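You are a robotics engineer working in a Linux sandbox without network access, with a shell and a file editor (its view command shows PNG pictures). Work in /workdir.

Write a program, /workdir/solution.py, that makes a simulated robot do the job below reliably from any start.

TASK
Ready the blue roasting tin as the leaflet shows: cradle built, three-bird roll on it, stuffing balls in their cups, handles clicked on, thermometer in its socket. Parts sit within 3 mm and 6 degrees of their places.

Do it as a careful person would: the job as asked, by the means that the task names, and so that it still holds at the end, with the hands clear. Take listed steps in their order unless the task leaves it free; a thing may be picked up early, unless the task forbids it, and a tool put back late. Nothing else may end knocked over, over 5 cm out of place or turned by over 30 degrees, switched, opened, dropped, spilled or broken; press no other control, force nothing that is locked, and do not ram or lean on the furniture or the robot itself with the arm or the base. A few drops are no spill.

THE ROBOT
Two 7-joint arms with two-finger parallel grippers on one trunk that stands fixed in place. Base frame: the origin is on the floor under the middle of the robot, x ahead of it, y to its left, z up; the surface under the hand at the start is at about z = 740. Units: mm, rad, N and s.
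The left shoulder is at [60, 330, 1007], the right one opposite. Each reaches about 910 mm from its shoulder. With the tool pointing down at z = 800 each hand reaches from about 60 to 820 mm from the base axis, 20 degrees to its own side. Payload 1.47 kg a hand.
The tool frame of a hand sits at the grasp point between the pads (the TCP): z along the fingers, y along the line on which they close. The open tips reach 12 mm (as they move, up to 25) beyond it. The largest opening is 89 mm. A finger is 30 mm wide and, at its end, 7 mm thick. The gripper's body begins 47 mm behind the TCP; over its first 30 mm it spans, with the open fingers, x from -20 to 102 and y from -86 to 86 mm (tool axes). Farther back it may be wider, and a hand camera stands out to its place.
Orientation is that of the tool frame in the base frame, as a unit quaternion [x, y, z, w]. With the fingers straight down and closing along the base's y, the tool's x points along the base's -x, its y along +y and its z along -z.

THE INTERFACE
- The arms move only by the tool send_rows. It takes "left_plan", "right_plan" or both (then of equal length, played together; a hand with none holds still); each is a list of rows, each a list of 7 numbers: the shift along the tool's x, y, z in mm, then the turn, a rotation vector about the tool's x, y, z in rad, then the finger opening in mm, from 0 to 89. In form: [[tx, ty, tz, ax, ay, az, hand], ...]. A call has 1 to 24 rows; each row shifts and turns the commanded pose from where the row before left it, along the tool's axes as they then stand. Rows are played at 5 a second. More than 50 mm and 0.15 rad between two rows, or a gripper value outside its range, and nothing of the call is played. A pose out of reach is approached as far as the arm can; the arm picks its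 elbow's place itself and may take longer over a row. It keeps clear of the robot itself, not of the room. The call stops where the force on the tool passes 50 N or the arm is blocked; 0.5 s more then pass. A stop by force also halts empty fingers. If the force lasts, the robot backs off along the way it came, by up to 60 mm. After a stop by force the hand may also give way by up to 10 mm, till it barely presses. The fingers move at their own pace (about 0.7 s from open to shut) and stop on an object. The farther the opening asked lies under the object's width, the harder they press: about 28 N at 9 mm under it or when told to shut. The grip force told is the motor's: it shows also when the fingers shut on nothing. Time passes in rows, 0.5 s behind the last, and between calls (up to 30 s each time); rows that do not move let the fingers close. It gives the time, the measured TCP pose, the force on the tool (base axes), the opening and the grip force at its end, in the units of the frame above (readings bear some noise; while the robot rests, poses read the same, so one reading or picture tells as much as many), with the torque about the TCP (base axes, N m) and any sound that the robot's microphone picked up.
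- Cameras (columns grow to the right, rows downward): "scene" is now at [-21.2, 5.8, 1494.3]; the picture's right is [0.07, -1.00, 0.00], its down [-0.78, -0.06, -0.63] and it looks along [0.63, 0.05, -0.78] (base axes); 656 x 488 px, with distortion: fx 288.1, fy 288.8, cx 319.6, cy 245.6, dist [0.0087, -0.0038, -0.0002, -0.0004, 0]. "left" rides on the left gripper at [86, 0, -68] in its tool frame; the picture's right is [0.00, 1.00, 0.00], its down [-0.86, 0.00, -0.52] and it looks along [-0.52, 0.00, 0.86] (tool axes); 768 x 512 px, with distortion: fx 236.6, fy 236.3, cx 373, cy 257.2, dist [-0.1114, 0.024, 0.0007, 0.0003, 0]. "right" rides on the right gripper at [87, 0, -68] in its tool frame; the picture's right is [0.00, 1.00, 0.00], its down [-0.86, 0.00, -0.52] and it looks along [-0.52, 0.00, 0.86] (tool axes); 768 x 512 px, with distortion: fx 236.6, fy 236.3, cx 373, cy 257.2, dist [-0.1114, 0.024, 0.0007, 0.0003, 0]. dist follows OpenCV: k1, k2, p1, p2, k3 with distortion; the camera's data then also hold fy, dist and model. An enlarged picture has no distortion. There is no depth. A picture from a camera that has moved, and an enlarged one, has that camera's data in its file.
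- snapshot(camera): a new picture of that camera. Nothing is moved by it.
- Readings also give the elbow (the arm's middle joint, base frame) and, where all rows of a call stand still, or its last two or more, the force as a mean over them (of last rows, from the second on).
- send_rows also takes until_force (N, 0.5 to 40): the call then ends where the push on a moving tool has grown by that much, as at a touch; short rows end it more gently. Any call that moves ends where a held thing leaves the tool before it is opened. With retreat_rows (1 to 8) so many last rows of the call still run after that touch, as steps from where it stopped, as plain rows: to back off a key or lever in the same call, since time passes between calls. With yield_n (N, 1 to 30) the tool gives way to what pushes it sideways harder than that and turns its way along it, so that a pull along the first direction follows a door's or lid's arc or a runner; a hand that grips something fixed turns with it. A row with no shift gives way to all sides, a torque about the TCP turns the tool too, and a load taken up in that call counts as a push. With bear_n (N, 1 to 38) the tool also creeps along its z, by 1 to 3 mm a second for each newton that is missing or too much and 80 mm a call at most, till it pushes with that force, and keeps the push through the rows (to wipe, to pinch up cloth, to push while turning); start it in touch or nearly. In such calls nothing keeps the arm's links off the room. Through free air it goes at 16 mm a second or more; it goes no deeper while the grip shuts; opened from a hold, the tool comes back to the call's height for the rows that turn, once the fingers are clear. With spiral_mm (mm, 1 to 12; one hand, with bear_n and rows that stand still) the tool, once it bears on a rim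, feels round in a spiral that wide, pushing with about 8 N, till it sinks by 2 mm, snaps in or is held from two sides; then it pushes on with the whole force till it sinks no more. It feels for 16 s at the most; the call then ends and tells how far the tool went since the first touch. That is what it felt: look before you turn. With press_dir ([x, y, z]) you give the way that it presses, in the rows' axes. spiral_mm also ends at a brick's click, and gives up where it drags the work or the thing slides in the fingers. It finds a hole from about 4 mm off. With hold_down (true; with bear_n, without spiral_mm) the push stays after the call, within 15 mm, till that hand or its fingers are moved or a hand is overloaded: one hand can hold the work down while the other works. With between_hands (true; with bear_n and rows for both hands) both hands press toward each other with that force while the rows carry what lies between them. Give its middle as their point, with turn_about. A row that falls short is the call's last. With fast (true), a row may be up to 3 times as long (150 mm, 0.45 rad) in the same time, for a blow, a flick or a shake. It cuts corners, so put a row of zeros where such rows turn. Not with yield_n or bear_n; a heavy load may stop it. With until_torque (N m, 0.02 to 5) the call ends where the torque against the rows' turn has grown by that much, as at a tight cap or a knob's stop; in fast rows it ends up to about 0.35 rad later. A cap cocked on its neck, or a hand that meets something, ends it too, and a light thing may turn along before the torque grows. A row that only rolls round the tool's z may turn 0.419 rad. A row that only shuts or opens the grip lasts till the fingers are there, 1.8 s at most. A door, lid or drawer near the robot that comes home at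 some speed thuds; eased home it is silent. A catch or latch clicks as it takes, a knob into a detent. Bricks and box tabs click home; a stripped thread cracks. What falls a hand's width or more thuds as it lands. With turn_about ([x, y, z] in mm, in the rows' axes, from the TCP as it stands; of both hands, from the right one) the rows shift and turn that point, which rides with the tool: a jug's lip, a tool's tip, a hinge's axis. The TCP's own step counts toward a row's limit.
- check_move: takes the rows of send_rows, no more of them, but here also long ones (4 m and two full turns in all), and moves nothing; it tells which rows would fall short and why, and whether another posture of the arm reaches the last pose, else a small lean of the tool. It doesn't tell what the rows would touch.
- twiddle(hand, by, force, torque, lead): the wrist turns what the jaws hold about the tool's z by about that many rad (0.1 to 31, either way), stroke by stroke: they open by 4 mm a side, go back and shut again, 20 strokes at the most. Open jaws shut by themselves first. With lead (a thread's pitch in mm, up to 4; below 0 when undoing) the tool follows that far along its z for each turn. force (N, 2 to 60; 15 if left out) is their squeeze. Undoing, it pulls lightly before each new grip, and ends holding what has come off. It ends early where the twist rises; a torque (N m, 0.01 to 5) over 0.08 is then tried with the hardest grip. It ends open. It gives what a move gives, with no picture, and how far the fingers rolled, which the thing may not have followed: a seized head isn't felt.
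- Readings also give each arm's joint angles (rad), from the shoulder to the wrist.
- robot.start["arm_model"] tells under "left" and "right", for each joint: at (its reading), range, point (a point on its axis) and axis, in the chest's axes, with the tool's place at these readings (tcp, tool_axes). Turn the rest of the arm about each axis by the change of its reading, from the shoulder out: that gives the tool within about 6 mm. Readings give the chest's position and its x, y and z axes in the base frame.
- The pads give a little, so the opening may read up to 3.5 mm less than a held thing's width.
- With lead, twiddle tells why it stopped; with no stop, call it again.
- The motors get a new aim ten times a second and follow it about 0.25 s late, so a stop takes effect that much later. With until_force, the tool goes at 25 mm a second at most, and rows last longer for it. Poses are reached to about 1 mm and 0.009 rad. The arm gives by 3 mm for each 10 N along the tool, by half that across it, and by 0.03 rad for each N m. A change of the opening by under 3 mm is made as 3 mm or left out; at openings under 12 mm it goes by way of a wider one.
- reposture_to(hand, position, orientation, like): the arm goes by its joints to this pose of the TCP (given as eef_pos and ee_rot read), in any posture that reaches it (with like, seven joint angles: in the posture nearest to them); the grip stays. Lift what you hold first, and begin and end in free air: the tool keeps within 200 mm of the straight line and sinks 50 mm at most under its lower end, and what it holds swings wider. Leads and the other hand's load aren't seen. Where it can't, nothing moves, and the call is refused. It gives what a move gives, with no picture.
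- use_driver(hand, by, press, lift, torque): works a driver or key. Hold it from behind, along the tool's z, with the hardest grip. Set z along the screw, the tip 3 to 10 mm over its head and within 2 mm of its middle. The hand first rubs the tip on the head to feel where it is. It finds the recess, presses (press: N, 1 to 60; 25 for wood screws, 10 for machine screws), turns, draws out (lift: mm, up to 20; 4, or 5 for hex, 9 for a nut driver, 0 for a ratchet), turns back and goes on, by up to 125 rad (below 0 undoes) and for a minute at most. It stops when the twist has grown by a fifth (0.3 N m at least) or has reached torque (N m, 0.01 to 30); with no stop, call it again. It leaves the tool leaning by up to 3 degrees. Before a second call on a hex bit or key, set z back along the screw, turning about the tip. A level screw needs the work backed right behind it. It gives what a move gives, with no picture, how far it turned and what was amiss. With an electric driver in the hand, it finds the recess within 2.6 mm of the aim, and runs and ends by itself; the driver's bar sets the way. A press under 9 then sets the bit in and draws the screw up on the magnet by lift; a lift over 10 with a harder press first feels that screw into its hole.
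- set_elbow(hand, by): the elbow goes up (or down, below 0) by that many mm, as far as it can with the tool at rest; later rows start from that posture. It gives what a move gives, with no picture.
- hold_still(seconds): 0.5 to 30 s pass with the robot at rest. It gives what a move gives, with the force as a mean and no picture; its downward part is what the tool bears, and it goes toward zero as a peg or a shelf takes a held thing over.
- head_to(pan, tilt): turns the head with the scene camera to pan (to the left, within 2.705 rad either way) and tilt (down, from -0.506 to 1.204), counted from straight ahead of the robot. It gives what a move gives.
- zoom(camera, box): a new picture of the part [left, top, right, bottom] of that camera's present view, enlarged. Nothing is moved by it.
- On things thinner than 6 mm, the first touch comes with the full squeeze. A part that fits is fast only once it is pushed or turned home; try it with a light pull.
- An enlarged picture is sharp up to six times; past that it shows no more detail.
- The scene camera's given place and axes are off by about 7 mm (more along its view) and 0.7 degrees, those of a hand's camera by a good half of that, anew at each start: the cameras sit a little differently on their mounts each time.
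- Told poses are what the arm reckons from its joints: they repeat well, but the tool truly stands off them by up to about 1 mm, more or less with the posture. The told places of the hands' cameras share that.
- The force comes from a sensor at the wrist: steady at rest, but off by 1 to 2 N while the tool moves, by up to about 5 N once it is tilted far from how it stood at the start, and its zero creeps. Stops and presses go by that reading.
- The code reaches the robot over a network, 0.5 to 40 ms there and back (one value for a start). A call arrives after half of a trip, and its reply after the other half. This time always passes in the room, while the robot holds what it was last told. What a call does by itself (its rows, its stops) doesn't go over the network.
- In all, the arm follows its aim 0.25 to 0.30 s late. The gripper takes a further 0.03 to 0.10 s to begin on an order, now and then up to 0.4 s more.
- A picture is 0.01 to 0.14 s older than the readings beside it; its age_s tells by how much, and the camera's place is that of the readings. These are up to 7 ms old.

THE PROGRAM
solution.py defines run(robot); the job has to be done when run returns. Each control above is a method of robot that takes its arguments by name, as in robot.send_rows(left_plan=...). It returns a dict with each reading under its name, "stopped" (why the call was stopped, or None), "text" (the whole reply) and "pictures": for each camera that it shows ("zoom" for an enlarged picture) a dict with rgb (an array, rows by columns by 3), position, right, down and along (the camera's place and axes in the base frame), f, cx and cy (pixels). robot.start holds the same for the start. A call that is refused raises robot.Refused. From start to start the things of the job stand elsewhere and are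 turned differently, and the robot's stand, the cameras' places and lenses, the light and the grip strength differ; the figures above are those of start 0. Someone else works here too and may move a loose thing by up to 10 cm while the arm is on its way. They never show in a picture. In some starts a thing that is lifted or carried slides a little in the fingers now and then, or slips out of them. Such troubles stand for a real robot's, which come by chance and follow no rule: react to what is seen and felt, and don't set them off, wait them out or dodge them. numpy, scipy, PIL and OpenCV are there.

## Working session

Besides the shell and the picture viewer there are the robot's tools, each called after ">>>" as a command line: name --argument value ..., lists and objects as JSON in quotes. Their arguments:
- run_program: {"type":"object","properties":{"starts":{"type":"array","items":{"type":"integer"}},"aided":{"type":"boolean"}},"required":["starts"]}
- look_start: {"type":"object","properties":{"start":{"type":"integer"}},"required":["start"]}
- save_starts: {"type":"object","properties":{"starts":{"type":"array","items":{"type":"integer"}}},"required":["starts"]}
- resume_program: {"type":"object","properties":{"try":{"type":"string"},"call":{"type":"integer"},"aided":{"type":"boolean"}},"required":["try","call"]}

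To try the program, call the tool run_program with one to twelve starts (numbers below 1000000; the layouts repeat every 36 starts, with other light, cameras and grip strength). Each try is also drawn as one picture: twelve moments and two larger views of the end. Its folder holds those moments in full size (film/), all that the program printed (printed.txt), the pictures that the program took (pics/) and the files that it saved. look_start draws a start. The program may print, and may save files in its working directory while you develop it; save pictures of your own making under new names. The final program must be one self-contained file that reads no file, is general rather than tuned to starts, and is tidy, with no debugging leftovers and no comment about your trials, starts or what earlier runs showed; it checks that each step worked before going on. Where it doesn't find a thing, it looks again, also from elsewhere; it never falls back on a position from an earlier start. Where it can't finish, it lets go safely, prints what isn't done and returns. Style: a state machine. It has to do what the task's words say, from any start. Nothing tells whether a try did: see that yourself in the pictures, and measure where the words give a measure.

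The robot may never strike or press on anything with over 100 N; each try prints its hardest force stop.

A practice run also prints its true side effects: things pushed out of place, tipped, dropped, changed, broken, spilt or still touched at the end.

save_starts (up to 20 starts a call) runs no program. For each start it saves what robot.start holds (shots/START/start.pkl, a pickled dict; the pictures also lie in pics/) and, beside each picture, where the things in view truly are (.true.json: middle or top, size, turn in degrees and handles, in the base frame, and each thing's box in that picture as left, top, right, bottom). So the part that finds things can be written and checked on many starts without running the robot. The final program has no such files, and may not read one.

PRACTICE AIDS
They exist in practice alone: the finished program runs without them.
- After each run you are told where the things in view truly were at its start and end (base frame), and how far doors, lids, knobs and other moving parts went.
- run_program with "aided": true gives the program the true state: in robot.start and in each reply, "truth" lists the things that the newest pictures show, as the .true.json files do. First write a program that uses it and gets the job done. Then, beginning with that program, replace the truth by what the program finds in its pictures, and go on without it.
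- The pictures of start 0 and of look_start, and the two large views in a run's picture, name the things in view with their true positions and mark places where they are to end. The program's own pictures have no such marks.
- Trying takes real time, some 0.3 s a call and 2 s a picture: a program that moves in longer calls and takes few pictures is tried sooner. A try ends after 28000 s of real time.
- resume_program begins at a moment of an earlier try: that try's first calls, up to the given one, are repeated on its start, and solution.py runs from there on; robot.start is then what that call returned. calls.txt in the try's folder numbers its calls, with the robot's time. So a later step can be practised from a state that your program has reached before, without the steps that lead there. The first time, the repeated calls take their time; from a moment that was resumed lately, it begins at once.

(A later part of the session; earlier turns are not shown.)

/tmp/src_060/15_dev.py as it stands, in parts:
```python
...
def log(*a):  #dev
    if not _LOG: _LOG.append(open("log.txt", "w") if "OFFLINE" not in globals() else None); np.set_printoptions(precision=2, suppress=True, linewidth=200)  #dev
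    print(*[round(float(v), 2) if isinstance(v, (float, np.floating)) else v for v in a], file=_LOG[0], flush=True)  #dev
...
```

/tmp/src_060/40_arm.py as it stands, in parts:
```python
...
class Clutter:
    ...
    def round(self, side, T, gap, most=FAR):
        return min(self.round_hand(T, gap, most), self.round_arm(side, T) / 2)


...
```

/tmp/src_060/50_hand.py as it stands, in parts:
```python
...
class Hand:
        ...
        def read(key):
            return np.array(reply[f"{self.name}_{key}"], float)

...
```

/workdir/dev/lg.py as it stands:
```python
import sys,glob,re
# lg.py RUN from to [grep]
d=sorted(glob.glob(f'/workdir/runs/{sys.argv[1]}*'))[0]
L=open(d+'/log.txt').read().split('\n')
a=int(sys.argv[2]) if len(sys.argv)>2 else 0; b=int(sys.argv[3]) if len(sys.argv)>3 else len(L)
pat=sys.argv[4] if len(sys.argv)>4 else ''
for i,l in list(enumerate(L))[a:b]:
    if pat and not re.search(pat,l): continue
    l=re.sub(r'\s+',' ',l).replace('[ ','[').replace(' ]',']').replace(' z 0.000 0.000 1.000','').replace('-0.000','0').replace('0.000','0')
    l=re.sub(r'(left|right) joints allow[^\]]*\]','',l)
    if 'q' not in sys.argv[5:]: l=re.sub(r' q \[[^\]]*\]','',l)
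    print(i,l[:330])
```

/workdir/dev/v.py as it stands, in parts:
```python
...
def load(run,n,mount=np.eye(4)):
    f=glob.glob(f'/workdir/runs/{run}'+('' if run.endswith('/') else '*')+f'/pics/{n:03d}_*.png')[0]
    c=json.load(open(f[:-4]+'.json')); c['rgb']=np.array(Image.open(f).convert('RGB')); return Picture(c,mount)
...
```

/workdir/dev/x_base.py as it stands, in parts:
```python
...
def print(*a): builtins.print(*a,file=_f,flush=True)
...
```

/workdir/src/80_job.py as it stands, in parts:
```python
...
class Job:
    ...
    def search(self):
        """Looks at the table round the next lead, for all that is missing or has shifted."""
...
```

```bash
cd /workdir; for f in runs/04[02]_*/log.txt runs/053_*/log.txt runs/060_*/log.txt; do echo -n "$(echo $f | cut -d/ -f2) "; grep -B2 -m1 "^placed roll" $f | grep "fit roll" | sed 's/.*moved//' | tr -s ' ' | tr '\n' ' '; echo; done | cut -c1-150; grep -n "zoom" runs/060_start35/log.txt | awk -F: '$1>1000 && $1<1008'
```

```text
040_start0  [ 1.53 -0.02 0. 0. 0. -0.45] proof 0.62  [ 1.87 -0.09 1.25 0. -1.34 -0.51] proof 0.66 
040_start1  [-0.62 -0.09 0. 0. 0. 0.15] proof 0.53  [-1.84 -0.15 -1.7 0. 2.18 0.22] proof 0.54 
040_start11  [-0.4 0.51 0. 0. 0. -0.27] proof 0.64  [-0.17 0.19 0.75 0. -0.74 -0.55] proof 0.63 
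040_start12  [-1.78 0.67 0. 0. 0. 0.21] proof 0.68  [-0.96 0.4 -1.56 0. -1.57 0.44] proof 0.72 
040_start16  [ 1.37 -0.37 0. 0. 0. -0.07] proof 0.65  [ 0.65 -0.17 -1.19 -0. 1.09 0.21] proof 0.67 
040_start17  [-0.58 0.23 0. 0. 0. 0.17] proof 0.68  [ 1.3 0.13 -2.02 -0. -1.71 0.37] proof 0.72 
040_start2  [-0.85 0.4 0. 0. 0. -0.16] proof 0.69  [-0.38 0.34 -1.05 0. -0.45 -0.21] proof 0.71 
040_start5  [ 0.35 -0.07 0. 0. 0. 0.24] proof 0.63  [ 0.66 -0.02 1.36 -0. 0.92 -0.02] proof 0.64 
040_start7  [ 2.72 -0.71 0. 0. 0. 0.51] proof 0.56  [ 2.54 -0.64 1.14 0. 0.84 0.46] proof 0.56 
040_start9  [ 1.22 -0.95 0. 0. 0. 0.1 ] proof 0.63  [ 1.53 -0.93 0.86 -0. 1.08 0.09] proof 0.66 
042_start10  [-1.29 0.01 0. 0. 0. 0.15] proof 0.72  [ 0.14 -0.18 -1.62 -0. -2.14 0.43] proof 0.75 
042_start13  [-0.27 -0.28 0. 0. 0. 0.19] proof 0.61  [-0.29 -0.28 1.1 -0. -0.82 0.1 ] proof 0.62 
042_start14 
042_start15  [-0.31 -0.09 0. 0. 0. 0.35] proof 0.61  [-0.57 -0.15 0.93 -0. -1.38 -0.13] proof 0.62 
042_start3  [0.46 0.08 0. 0. 0. 0.18] proof 0.69  [-1.6 0.44 -2.3 0. 2.4 0.61] proof 0.73 
042_start4  [-1.48 0.37 0. 0. 0. -0.13] proof 0.72  [-1.05 0.26 -1.66 -0. 0.02 -0.13] proof 0.74 
042_start6  [ 1.54 0.17 0. 0. 0. -0.35] proof 0.73  [ 2.03 0.2 0.31 0. -1.51 -0.4 ] proof 0.76 
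042_start8  [-1.87 -0.06 0. 0. 0. 0.06] proof 0.61  [-1.87 -0.05 1.01 0. -1.05 0.07] proof 0.63 
053_start18  [ 0.26 -0.08 0. 0. 0. 0.19] proof 0.72  [ 0.43 -0.14 0.89 0. 0.86 0.17] proof 0.74 
053_start19  [0.09 0.26 0. 0. 0. 0.29] proof 0.74  [ 0.02 0.27 -0.05 0. 0.77 0.38] proof 0.74 
053_start20  [-0.08 0.49 0. 0. 0. 0.22] proof 0.62  [-0.03 0.5 -0.04 0. -0.18 0.21] proof 0.62 
053_start21 
053_start22  [-0.54 0.33 0. 0. 0. -0.19] proof 0.63  [-0.63 0.31 -0.55 0. -0.34 -0.22] proof 0.63 
053_start23  [ 0.2 -0.13 0. 0. 0. -0.11] proof 0.61  [ 0.6 -0.12 -0.52 -0. 1.41 -0.01] proof 0.63 
053_start24  [ 1.9 0.92 0. 0. 0. -0.09] proof 0.65  [ 1.36 0.89 0.38 -0. 1.02 -0.01] proof 0.67 
053_start25  [-0.65 0.02 0. 0. 0. -0.6 ] proof 0.71  [-0.87 -0.06 1.56 0. -0.79 -0.55] proof 0.73 
053_start26  [ 2.21 0.16 0. 0. 0. -0.02] proof 0.65  [ 1.84 0.28 -0.6 -0. 1.4 0.21] proof 0.65 
060_start27  [ 0.25 -0.16 0. 0. 0. -0.43] proof 0.72  [ 0.28 -0.05 1.03 -0. -0.64 -0.46] proof 0.72 
060_start28  [-1.08 -0.16 0. 0. 0. 0.19] proof 0.61  [-1.08 -0.12 0.31 0. -0.37 0.22] proof 0.62 
060_start29  [-0.55 -0.11 0. 0. 0. -0.51] proof 0.64  [-0.7 -0.11 1.03 0. -0.89 -0.45] proof 0.65 
060_start30  [-1.05 -0.14 0. 0. 0. -0.51] proof 0.66  [-0.66 -0.11 1.01 0. -1.18 -0.48] proof 0.67 
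060_start31  [-0.61 0.15 0. 0. 0. 0.26] proof 0.69  [-0.65 0.3 -0.82 0. 0.76 0.37] proof 0.7 
060_start32  [-2.38 -0.49 0. 0. 0. 0.2 ] proof 0.69  [-1.81 -0.73 -0.99 -0. -1.55 0.51] proof 0.71 
060_start33  [-0.58 0.23 0. 0. 0. 0.16] proof 0.65  [-0.71 0.3 0.36 -0. -0.93 0.06] proof 0.65 
060_start34  [ 1.1 -0.38 0. 0. 0. 0.18] proof 0.54  [-0.09 -0.13 -1.84 0. 2.11 0.36] proof 0.56 
060_start35  [-2.05 -0.47 0. 0. 0. 0.5 ] proof 0.68  [ 0.28 -0.58 -2.46 0. -2.02 0.48] proof 0.74 
1003:    zoom 115 [102, 0, 641, 359]
1006:    zoom 116 [15, 0, 556, 360]
```

```bash
cd /workdir; cat > /tmp/t7.py <<'E'
import glob,re,numpy as np
for f in sorted(glob.glob('runs/04[02]_*/log.txt')+glob.glob('runs/053_*/log.txt')+glob.glob('runs/060_*/log.txt')):
    L=open(f).read().split('\n'); out=[]; st=None
    for i,l in enumerate(L):
        if l.startswith('== '): st=l[3:]
        if l.startswith('placed roll'):
            a=[np.array(re.search(r'moved \[(.*?)\]',x).group(1).split(),float) for x in L[i-2:i]]
            out.append('%s %5.1f %4.1f |%5.1f z%4.1f'%(st[0],a[0][0],a[0][1],a[1][0],a[1][2]))
    print(f.split('/')[1].ljust(12),'   '.join(out))
E
python3 /tmp/t7.py; python3 dev/fits.py 060_start35 640 2 115 116
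```

```text
040_start0   C   1.5 -0.0 |  1.9 z 1.2   I   1.3 -0.1 |  1.9 z 1.9   I   2.1 -0.0 |  2.2 z 2.1
040_start1   C  -0.6 -0.1 | -1.8 z-1.7   I  -0.4  0.4 | -0.1 z 0.7   I  -0.2  0.2 | -0.5 z 0.4
040_start11  C  -0.4  0.5 | -0.2 z 0.8   I   0.3  0.1 |  0.9 z 1.9   I   0.3  0.1 |  0.7 z 1.5
040_start12  C  -1.8  0.7 | -1.0 z-1.6   I  -1.8  0.8 | -2.1 z 0.1   I  -1.8  1.1 | -2.0 z-1.1
040_start16  C   1.4 -0.4 |  0.7 z-1.2   I   1.0 -0.5 |  0.8 z-0.5   I   1.1 -0.5 |  0.9 z-0.2
040_start17  C  -0.6  0.2 |  1.3 z-2.0   I   0.2  0.5 |  0.2 z-0.0   I  -0.4  0.2 | -0.2 z-0.3
040_start2   C  -0.8  0.4 | -0.4 z-1.1   I  -0.4  1.3 | -0.4 z 0.1   I  -0.1  1.4 | -0.2 z 0.3
040_start5   C   0.3 -0.1 |  0.7 z 1.4   I  -0.4 -1.5 | -0.5 z 2.3   I  -0.6 -0.8 | -0.9 z 0.9
040_start7   C   2.7 -0.7 |  2.5 z 1.1   C   0.1 -1.1 | -1.5 z-2.1   I   0.2 -0.1 |  0.1 z 0.7   I  -0.0 -0.2 | -0.0 z 0.6
040_start9   C   1.2 -0.9 |  1.5 z 0.9   I   1.1 -2.4 |  1.1 z 1.7   I  -0.7 -0.3 | -0.6 z 0.1
042_start10  C  -1.3  0.0 |  0.1 z-1.6   I  -1.2 -0.2 | -1.2 z 0.2   I  -1.1  0.9 | -1.3 z-0.1
042_start13  C  -0.3 -0.3 | -0.3 z 1.1   I   0.2  0.3 |  0.2 z 1.3   I   1.0  2.7 |  0.9 z-0.1
042_start14  
042_start15  C  -0.3 -0.1 | -0.6 z 0.9   I   0.1 -0.1 |  0.3 z 1.6   I  -0.2  0.1 |  0.1 z 1.7
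042_start3   C   0.5  0.1 | -1.6 z-2.3   I  -0.1  0.6 | -0.1 z 0.4   I   0.2  0.3 |  0.3 z 0.5
042_start4   C  -1.5  0.4 | -1.1 z-1.7   I  -1.4  1.2 | -1.6 z-0.5   I  -1.1  1.0 | -1.2 z-0.5
042_start6   C   1.5  0.2 |  2.0 z 0.3   I   2.2  0.1 |  2.2 z 1.0
042_start8   C  -1.9 -0.1 | -1.9 z 1.0   I  -1.2 -0.3 | -1.0 z 1.7   I  -1.2  0.2 | -1.1 z 1.6
053_start18  C   0.3 -0.1 |  0.4 z 0.9   I  -0.6 -0.1 | -0.3 z 1.2   I  -0.6 -0.2 | -0.1 z 1.7
053_start19  C   0.1  0.3 |  0.0 z-0.1   I  -0.1  0.2 |  0.1 z-0.1   I   0.2  0.2 |  0.3 z-0.0
053_start20  C  -0.1  0.5 | -0.0 z-0.0   I  -0.1  1.4 | -0.4 z 0.1
053_start21  
053_start22  C  -0.5  0.3 | -0.6 z-0.6   I  -0.3  0.2 | -0.0 z 1.4   I  -0.3 -0.0 | -0.3 z 0.6
053_start23  C   0.2 -0.1 |  0.6 z-0.5   I   0.6  0.9 |  0.6 z 0.8   I   0.5 -0.6 |  1.0 z-0.9
053_start24  C   1.9  0.9 |  1.4 z 0.4   I   0.3  0.3 |  1.1 z 1.7   I   0.9  0.9 |  1.2 z 0.8   I   0.3  0.8 |  0.8 z 1.7
053_start25  C  -0.7  0.0 | -0.9 z 1.6   I   0.4 -0.0 |  0.2 z 1.9   I   0.5  0.1 |  0.4 z 1.4
053_start26  C   2.2  0.2 |  1.8 z-0.6   C   0.3  0.4 | -1.0 z-1.9   I   0.2  2.7 |  0.4 z 0.6   I  -0.3  0.3 | -0.4 z 1.3
060_start27  C   0.2 -0.2 |  0.3 z 1.0   I   2.1 -0.1 |  1.7 z 1.3   I   0.7 -0.5 |  0.6 z 0.2
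060_start28  C  -1.1 -0.2 | -1.1 z 0.3   I  -1.0  0.7 | -0.8 z 1.8   I  -0.8  0.3 | -1.5 z-0.9
060_start29  C  -0.6 -0.1 | -0.7 z 1.0   I  -0.5 -0.3 | -0.3 z 1.8   I  -0.5 -0.4 | -0.3 z 1.8
060_start30  C  -1.1 -0.1 | -0.7 z 1.0   I  -0.6 -0.1 | -0.5 z 1.5   I  -0.6 -0.1 | -0.4 z 1.4
060_start31  C  -0.6  0.1 | -0.7 z-0.8   I  -0.9 -0.1 | -0.6 z 1.5   I  -0.9 -0.0 | -0.9 z 0.8
060_start32  C  -2.4 -0.5 | -1.8 z-1.0   C  -0.6 -0.6 |  1.6 z-2.2   I  -0.1 -1.2 | -0.1 z-0.1   I  -0.3  0.2 | -0.1 z 1.0
060_start33  C  -0.6  0.2 | -0.7 z 0.4   I  -0.2  0.8 | -0.2 z 1.2
060_start34  C   1.1 -0.4 | -0.1 z-1.8   I   1.7  0.7 |  1.8 z-1.2   I   1.6  0.6 |  1.8 z-1.1
060_start35  C  -2.0 -0.5 |  0.3 z-2.5   C  -2.7 -0.4 | -0.4 z-2.3   C  -0.9 -0.9 |  0.8 z-4.6
```

View /workdir/m1.png

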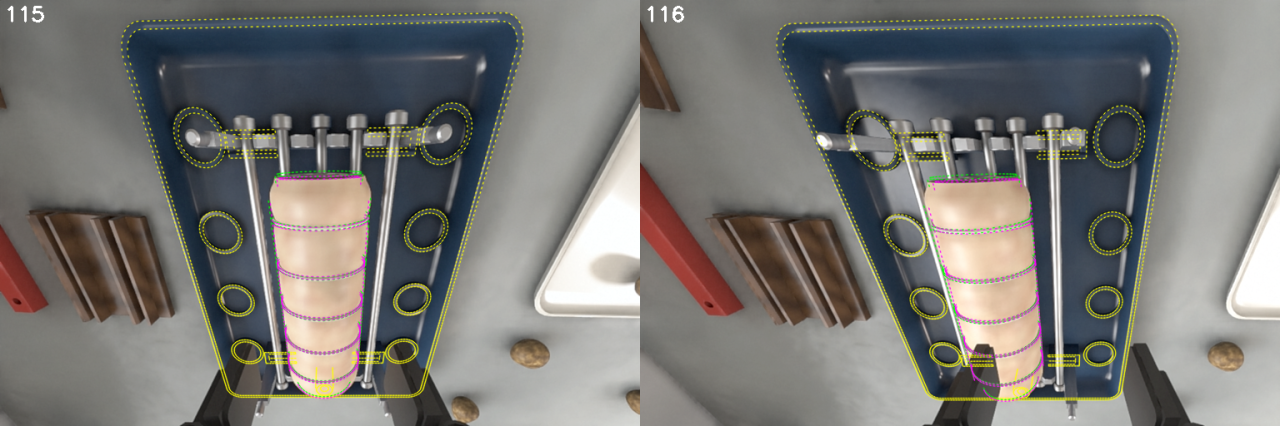

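```bash
cd /workdir; ls shots/0/pics | head; python3 -c "
import json,glob
d=json.load(open(glob.glob('shots/0/pics/*scene*.true.json')[0])); print(type(d), str(d)[:700])"; cat > /tmp/t8.py <<'E'
import glob,re,numpy as np,collections
D=collections.defaultdict(list)
for f in sorted(glob.glob('runs/04[02]_*/log.txt')+glob.glob('runs/053_*/log.txt')+glob.glob('runs/060_*/log.txt')):
    L=open(f).read().split('\n'); st=None
    for i,l in enumerate(L):
        if l.startswith('== '): st=l[3:]
        m=re.match(r'placed (\w+) \[(.*?)\]',l)
        if m:
            a=np.array(m.group(2).split(),float); D[m.group(1),st].append((np.linalg.norm(a[:2]),a[:3],f.split('/')[1],i))
for k,v in D.items():
    v.sort(key=lambda x:-x[0]); print(k,len(v),np.percentile([x[0] for x in v],[50,90,97]).round(2),[(str(x[1].round(1)),x[2][:3]+'s'+x[2][9:]) for x in v[:6]])
E
python3 /tmp/t8.py
```

```text
000_left.json
000_left.png
000_left.true.json
000_right.json
000_right.png
000_right.true.json
000_scene.json
000_scene.png
000_scene.true.json
<class 'dict'> {'time_s': 0.0, 'things': [{'name': 'blue roasting tin', 'centre': [665.0, 60.0, 758.0], 'size': [300.0, 220.0, 36.0], 'yaw': -90.0, 'tilt': 0, 'foot_top_z': [740.0, 776.0], 'box': [266, 201, 358, 256]}, {'name': 'cradle frame', 'centre': [574.0, 318.0, 791.0], 'size': [6.0, 116.0, 87.0], 'yaw': -95.0, 'tilt': 0, 'foot_top_z': [748.0, 835.0], 'box': [222, 214, 242, 257]}, {'name': 'cradle frame', 'centre': [570.0, 270.0, 791.0], 'size': [6.0, 116.0, 87.0], 'yaw': -95.0, 'tilt': 0, 'foot_top_z': [748.0, 835.0], 'box': [237, 216, 255, 259]}, {'name': 'cradle rod', 'centre': [710.0, 375.0, 759.0], 'size': [217.0, 12.0, 12.0], 'yaw': -95.0, 'tilt': 15, 'foot_top_z': [752.0, 767.0], 'box': [199, 
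('frame', 'CHECK') 71 [0.6  0.94 1.08] [('[-0.3 -1.4  0. ]', '060s35'), ('[ 0.6 -1.   0. ]', '053s23'), ('[ 0.7 -0.8  0. ]', '040s0'), ('[0.8 0.7 0. ]', '042s8'), ('[ 0.8 -0.6  0. ]', '060s28'), ('[0.8 0.6 0. ]', '060s33')]
('rod', 'CHECK') 181 [0.89 1.59 1.95] [('[2.9 0.4 0. ]', '040s0'), ('[ 2.2 -1.3  0. ]', '060s27'), ('[2.2 1.  0. ]', '040s0'), ('[ 2.  -1.3  0. ]', '060s35'), ('[1.2 1.7 0. ]', '060s30'), ('[1.  1.7 0. ]', '060s31')]
('frame', 'INSPECT') 45 [0.62 0.86 1.06] [('[-0.8 -0.9  0. ]', '040s9'), ('[ 0.7 -0.8  0. ]', '060s30'), ('[-0.2 -1.   0. ]', '060s32'), ('[0.6 0.7 0. ]', '040s12'), ('[-0.6  0.6  0. ]', '060s27'), ('[-0.6  0.6  0. ]', '040s11')]
('rod', 'INSPECT') 169 [0.78 1.49 1.96] [('[1.1 2.9 6.5]', '042s4'), ('[2.7 0.5 0. ]', '042s8'), ('[2.4 0.8 0. ]', '053s24'), ('[2.1 0.3 0. ]', '042s13'), ('[-2.   0.6  0. ]', '042s3'), ('[ 1.9 -0.5  0. ]', '042s6')]
('roll', 'CHECK') 39 [0.92 2.13 2.71] [('[ 2.7 -0.7  0. ]', '040s7'), ('[-2.7 -0.4  0. ]', '060s35'), ('[-2.4 -0.5  0. ]', '060s32'), ('[2.2 0.2 0. ]', '053s26'), ('[1.9 0.9 0. ]', '053s24'), ('[-2.  -0.5  0. ]', '060s35')]
('ball', 'CHECK') 273 [1.13 1.81 2.14] [('[-2.6  1.4  0.9]', '040s1'), ('[-1.2 -2.2 -0.3]', '042s4'), ('[-0.   2.5  0. ]', '053s26'), ('[ 2.3 -1.  -0.7]', '060s29'), ('[-0.2 -2.4  0.5]', '042s4'), ('[ 0.5 -2.3  0.7]', '060s34')]
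('roll', 'INSPECT') 64 [0.86 2.04 2.64] [('[1.  2.7 0. ]', '042s13'), ('[0.2 2.7 0. ]', '053s26'), ('[ 1.1 -2.4  0. ]', '040s9'), ('[2.2 0.1 0. ]', '042s6'), ('[ 2.1 -0.   0. ]', '040s0'), ('[-1.8  1.1  0. ]', '040s12')]
('ball', 'INSPECT') 400 [1.1  2.17 2.67] [('[-0.4 -3.6  0.2]', '042s13'), ('[ 1.2 -3.3 -0.1]', '040s12'), ('[-0.8  3.2 -0. ]', '040s5'), ('[ 1.1 -3.2  0.2]', '053s26'), ('[ 0.  -3.3 -0.3]', '053s20'), ('[ 0.2 -3.2  0.1]', '040s12')]
('handle', 'CHECK') 62 [0.78 1.21 1.42] [('[-1.2  2.6  0. ]', '042s13'), ('[1.3 0.5 0. ]', '060s27'), ('[-1.1 -0.8  0. ]', '040s7'), ('[ 1.  -0.9  0. ]', '040s12'), ('[ 0.9 -0.9  0. ]', '040s1'), ('[0.9 0.9 0. ]', '040s9')]
('thermometer', 'CHECK') 35 [0.79 2.55 3.37] [('[ 3.5 -0.8  0. ]', '053s25'), ('[3.3 0.7 0. ]', '060s28'), ('[ 2.4 -1.2  0. ]', '040s11'), ('[-2.6 -0.   0. ]', '042s10'), ('[-2.4  0.2  0. ]', '040s1'), ('[1.6 0.6 0.8]', '042s13')]
```

```bash
cd /workdir; L=$(grep -n "^move .* thermometer" runs/060_start28/log.txt | tail -2 | head -1 | cut -d: -f1); grep -n "^move .* thermometer" runs/060_start28/log.txt | cut -c1-170; python3 dev/lg.py 060_start28 $L 99999 'fit therm|placed|seat height|entered|zoom|in hand|==|SETB' | cut -c1-170 | head -80
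```

```text
1920:move right thermometer (726.3 24.0 776.3 yaw 99.7 z 0.038 0.654 -0.755) -> (564.2 -86.5 830.7 yaw -90.1 z 0.001 0.788 -0.616) True
2022:move right thermometer (565.1 -71.6 825.6 yaw 89.8 z 0.000 -0.000 -1.000) -> (564.4 -68.3 843.0 yaw 89.8 z 0.000 -0.000 -1.000) True
1920 == AIM
1931  zoom 200 [219, 133, 460, 294]
1934  zoom 201 [246, 112, 519, 294]
1935  fit thermometer (727.9 30.6 759.0 yaw 158.6 z 0.083 -0.996 -0.030) moved [0.6 0.29 0.02 -0.22 -0.81 0.] proof 0.7
1936  fit thermometer (727.9 30.6 758.9 yaw 162.2 z 0.082 -0.996 -0.026) moved [0.63 0.28 0.04 -0.18 -1.07 -0.] proof 0.7
1937 == GRASP
1940  zoom 202 [234, 133, 533, 332]
1941  fit thermometer (728.1 30.6 758.9 yaw 158.6 z 0.082 -0.996 -0.030) moved [0. 0.15 0. 0.06 0. -0.] proof 0.59
1947  zoom 203 [214, 162, 537, 377]
1948  fit thermometer (728.6 30.5 759.2 yaw -159.9 z 0.075 -0.997 -0.032) moved [0.16 -0.03 0.15 -0.37 -0.07 -0.] proof 0.62
1949  in hand [-0.25 0.04 0.59 -0.06 0.31 0.28]
1950 == LIFT
1953  zoom 204 [214, 162, 537, 377]
1954  fit thermometer (727.8 30.9 809.1 yaw -156.0 z 0.076 -0.996 -0.041) moved [0.44 0. -0.22 0. -0.5 -0.] proof 0.66
1955  in hand [0.04 0.04 0.33 -0.06 0.81 0.28]
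1956  fit thermometer (727.9 30.7 808.6 yaw -158.6 z 0.075 -0.997 -0.035) moved [-0.09 -0. -0.01 0. -0.18 -0.] proof 0.67
1957  in hand [-0.35 0.04 0.65 -0.06 0.49 0.28]
1959 == CARRY
1969  zoom 205 [121, 0, 624, 334]
1971  zoom 206 [214, 162, 537, 377]
1972  fit thermometer (564.1 -68.6 874.3 yaw -90.2 z 0.008 0.002 1.000) moved [-0.21 -0. -0.01 0. -0.02 -0.] proof 0.72
1973  in hand [-0.38 0.04 0.76 -0.06 0.33 0.28]
1974  fit thermometer (564.1 -68.6 874.3 yaw -90.2 z 0.008 0.002 1.000) moved [-0.23 0. -0.02 0. -0.07 -0.] proof 0.72
1975  in hand [-0.4 0.04 0.78 -0.06 0.38 0.28]
1977 == SEAT
1991 entered at (0.0, 0.0)
1994 seat height -1.35 error [0.09 -0.08]
1997 == RELEASE
2005 == CHECK
2006  zoom 207 [200, 86, 549, 319]
2009  zoom 208 [144, 86, 488, 315]
2011  fit thermometer (565.1 -71.6 807.6 yaw -90.2) moved [3.31 0.71 0. 0. 0. 0.] proof 0.69
2012  fit thermometer (565.1 -71.5 807.8 yaw -90.2 z -0.001 -0.017 1.000) moved [3.19 0.75 0.18 0.03 1. 0.] proof 0.72
2013 placed thermometer [3.31 0.71 0. 0. 0. 0.]
2014 SETBACK the thermometer doesn't sit right
2015 == RECOVER
2019 == CHOOSE
2022 == AIM
2031  zoom 209 [189, 170, 408, 316]
2034  zoom 210 [265, 170, 483, 316]
2035  fit thermometer (565.6 -69.5 807.8 yaw -90.2 z -0.003 -0.004 1.000) moved [-2.13 0.51 0.22 0.18 0.21 0.] proof 0.68
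2036  fit thermometer (565.6 -69.4 807.9 yaw -90.2 z -0.007 -0.010 1.000) moved [-2.19 0.53 0.29 0.41 0.58 0.] proof 0.68
2037 == GRASP
2040  zoom 211 [258, 189, 489, 343]
2041  fit thermometer (565.7 -69.6 807.8 yaw -90.2 z -0.003 -0.004 1.000) moved [0.07 0.14 0. 0. 0. 0.] proof 0.59
2047  zoom 212 [248, 210, 502, 379]
2048  fit thermometer (566.0 -69.8 808.1 yaw 89.8 z -0.007 -0.005 1.000) moved [-0.19 -0.31 0.18 -0.12 -0.1 0.] proof 0.5
2049  in hand [-0.46 0.34 -0.57 0.1 0.07 -0.24]
2050 == LIFT
2053  zoom 213 [248, 210, 502, 379]
2054  fit thermometer (566.5 -69.9 858.5 yaw 90.0 z -0.005 -0.001 1.000) moved [-0.33 0. -0.26 -0. 0.22 -0.] proof 0.68
2055  in hand [-0.72 0.34 -0.31 0.1 -0.16 -0.24]
2056  fit thermometer (566.5 -69.9 858.4 yaw 90.0 z -0.005 0 1.000) moved [-0.35 0. -0.28 -0. 0.26 -0.] proof 0.68
2057  in hand [-0.73 0.34 -0.29 0.1 -0.2 -0.24]
2059 == CARRY
2063  zoom 214 [43, 0, 702, 439]
2065  zoom 215 [248, 210, 502, 379]
2066  fit thermometer (565.6 -68.4 875.2 yaw 90.0 z -0.006 -0.001 1.000) moved [-0.25 0. -0.19 -0. 0.17 -0.] proof 0.72
2067  in hand [-0.66 0.34 -0.38 0.1 -0.1 -0.24]
2068  fit thermometer (565.6 -68.5 875.2 yaw 90.0 z -0.006 -0.001 1.000) moved [-0.26 0. -0.19 -0. 0.18 -0.] proof 0.72
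2069  in hand [-0.66 0.34 -0.37 0.1 -0.12 -0.24]
2071 == SEAT
2085 entered at (0.0, 0.0)
2088 seat height -3.58 error [0.62 0.4]
2091 == RELEASE
2099 == CHECK
2100  zoom 216 [43, 0, 702, 439]
2103  zoom 217 [43, 0, 693, 433]
2105  fit thermometer (565.4 -67.9 807.6 yaw -90.2) moved [-0.97 0.45 0. 0. 0. 0.] proof 0.62
2106  fit thermometer (565.5 -67.7 808.0 yaw -90.2 z -0.001 -0.002 1.000) moved [-1.13 0.51 0.35 0.04 0.1 0.] proof 0.62
2107 placed thermometer [-0.97 0.45 0. 0. 0. 0.]
2108 == CHOOSE
2110 == INSPECT
2114  zoom 218 [139, 33, 659, 380]
2117  zoom 219 [76, 0, 605, 353]
2121 placed roll [-0.83 0.26 0. 0. 0. 0.94]
2123 placed ball [1.03 -0.7 -0.58 0. 0. 0.]
2125 placed ball [0.15 -0.99 0.35 0. 0. 0.]
2127 placed ball [0.71 -0.35 -0.06 0. 0. 0.]
2129 placed ball [0.06 -2.22 0.08 0. 0. 0.]
```

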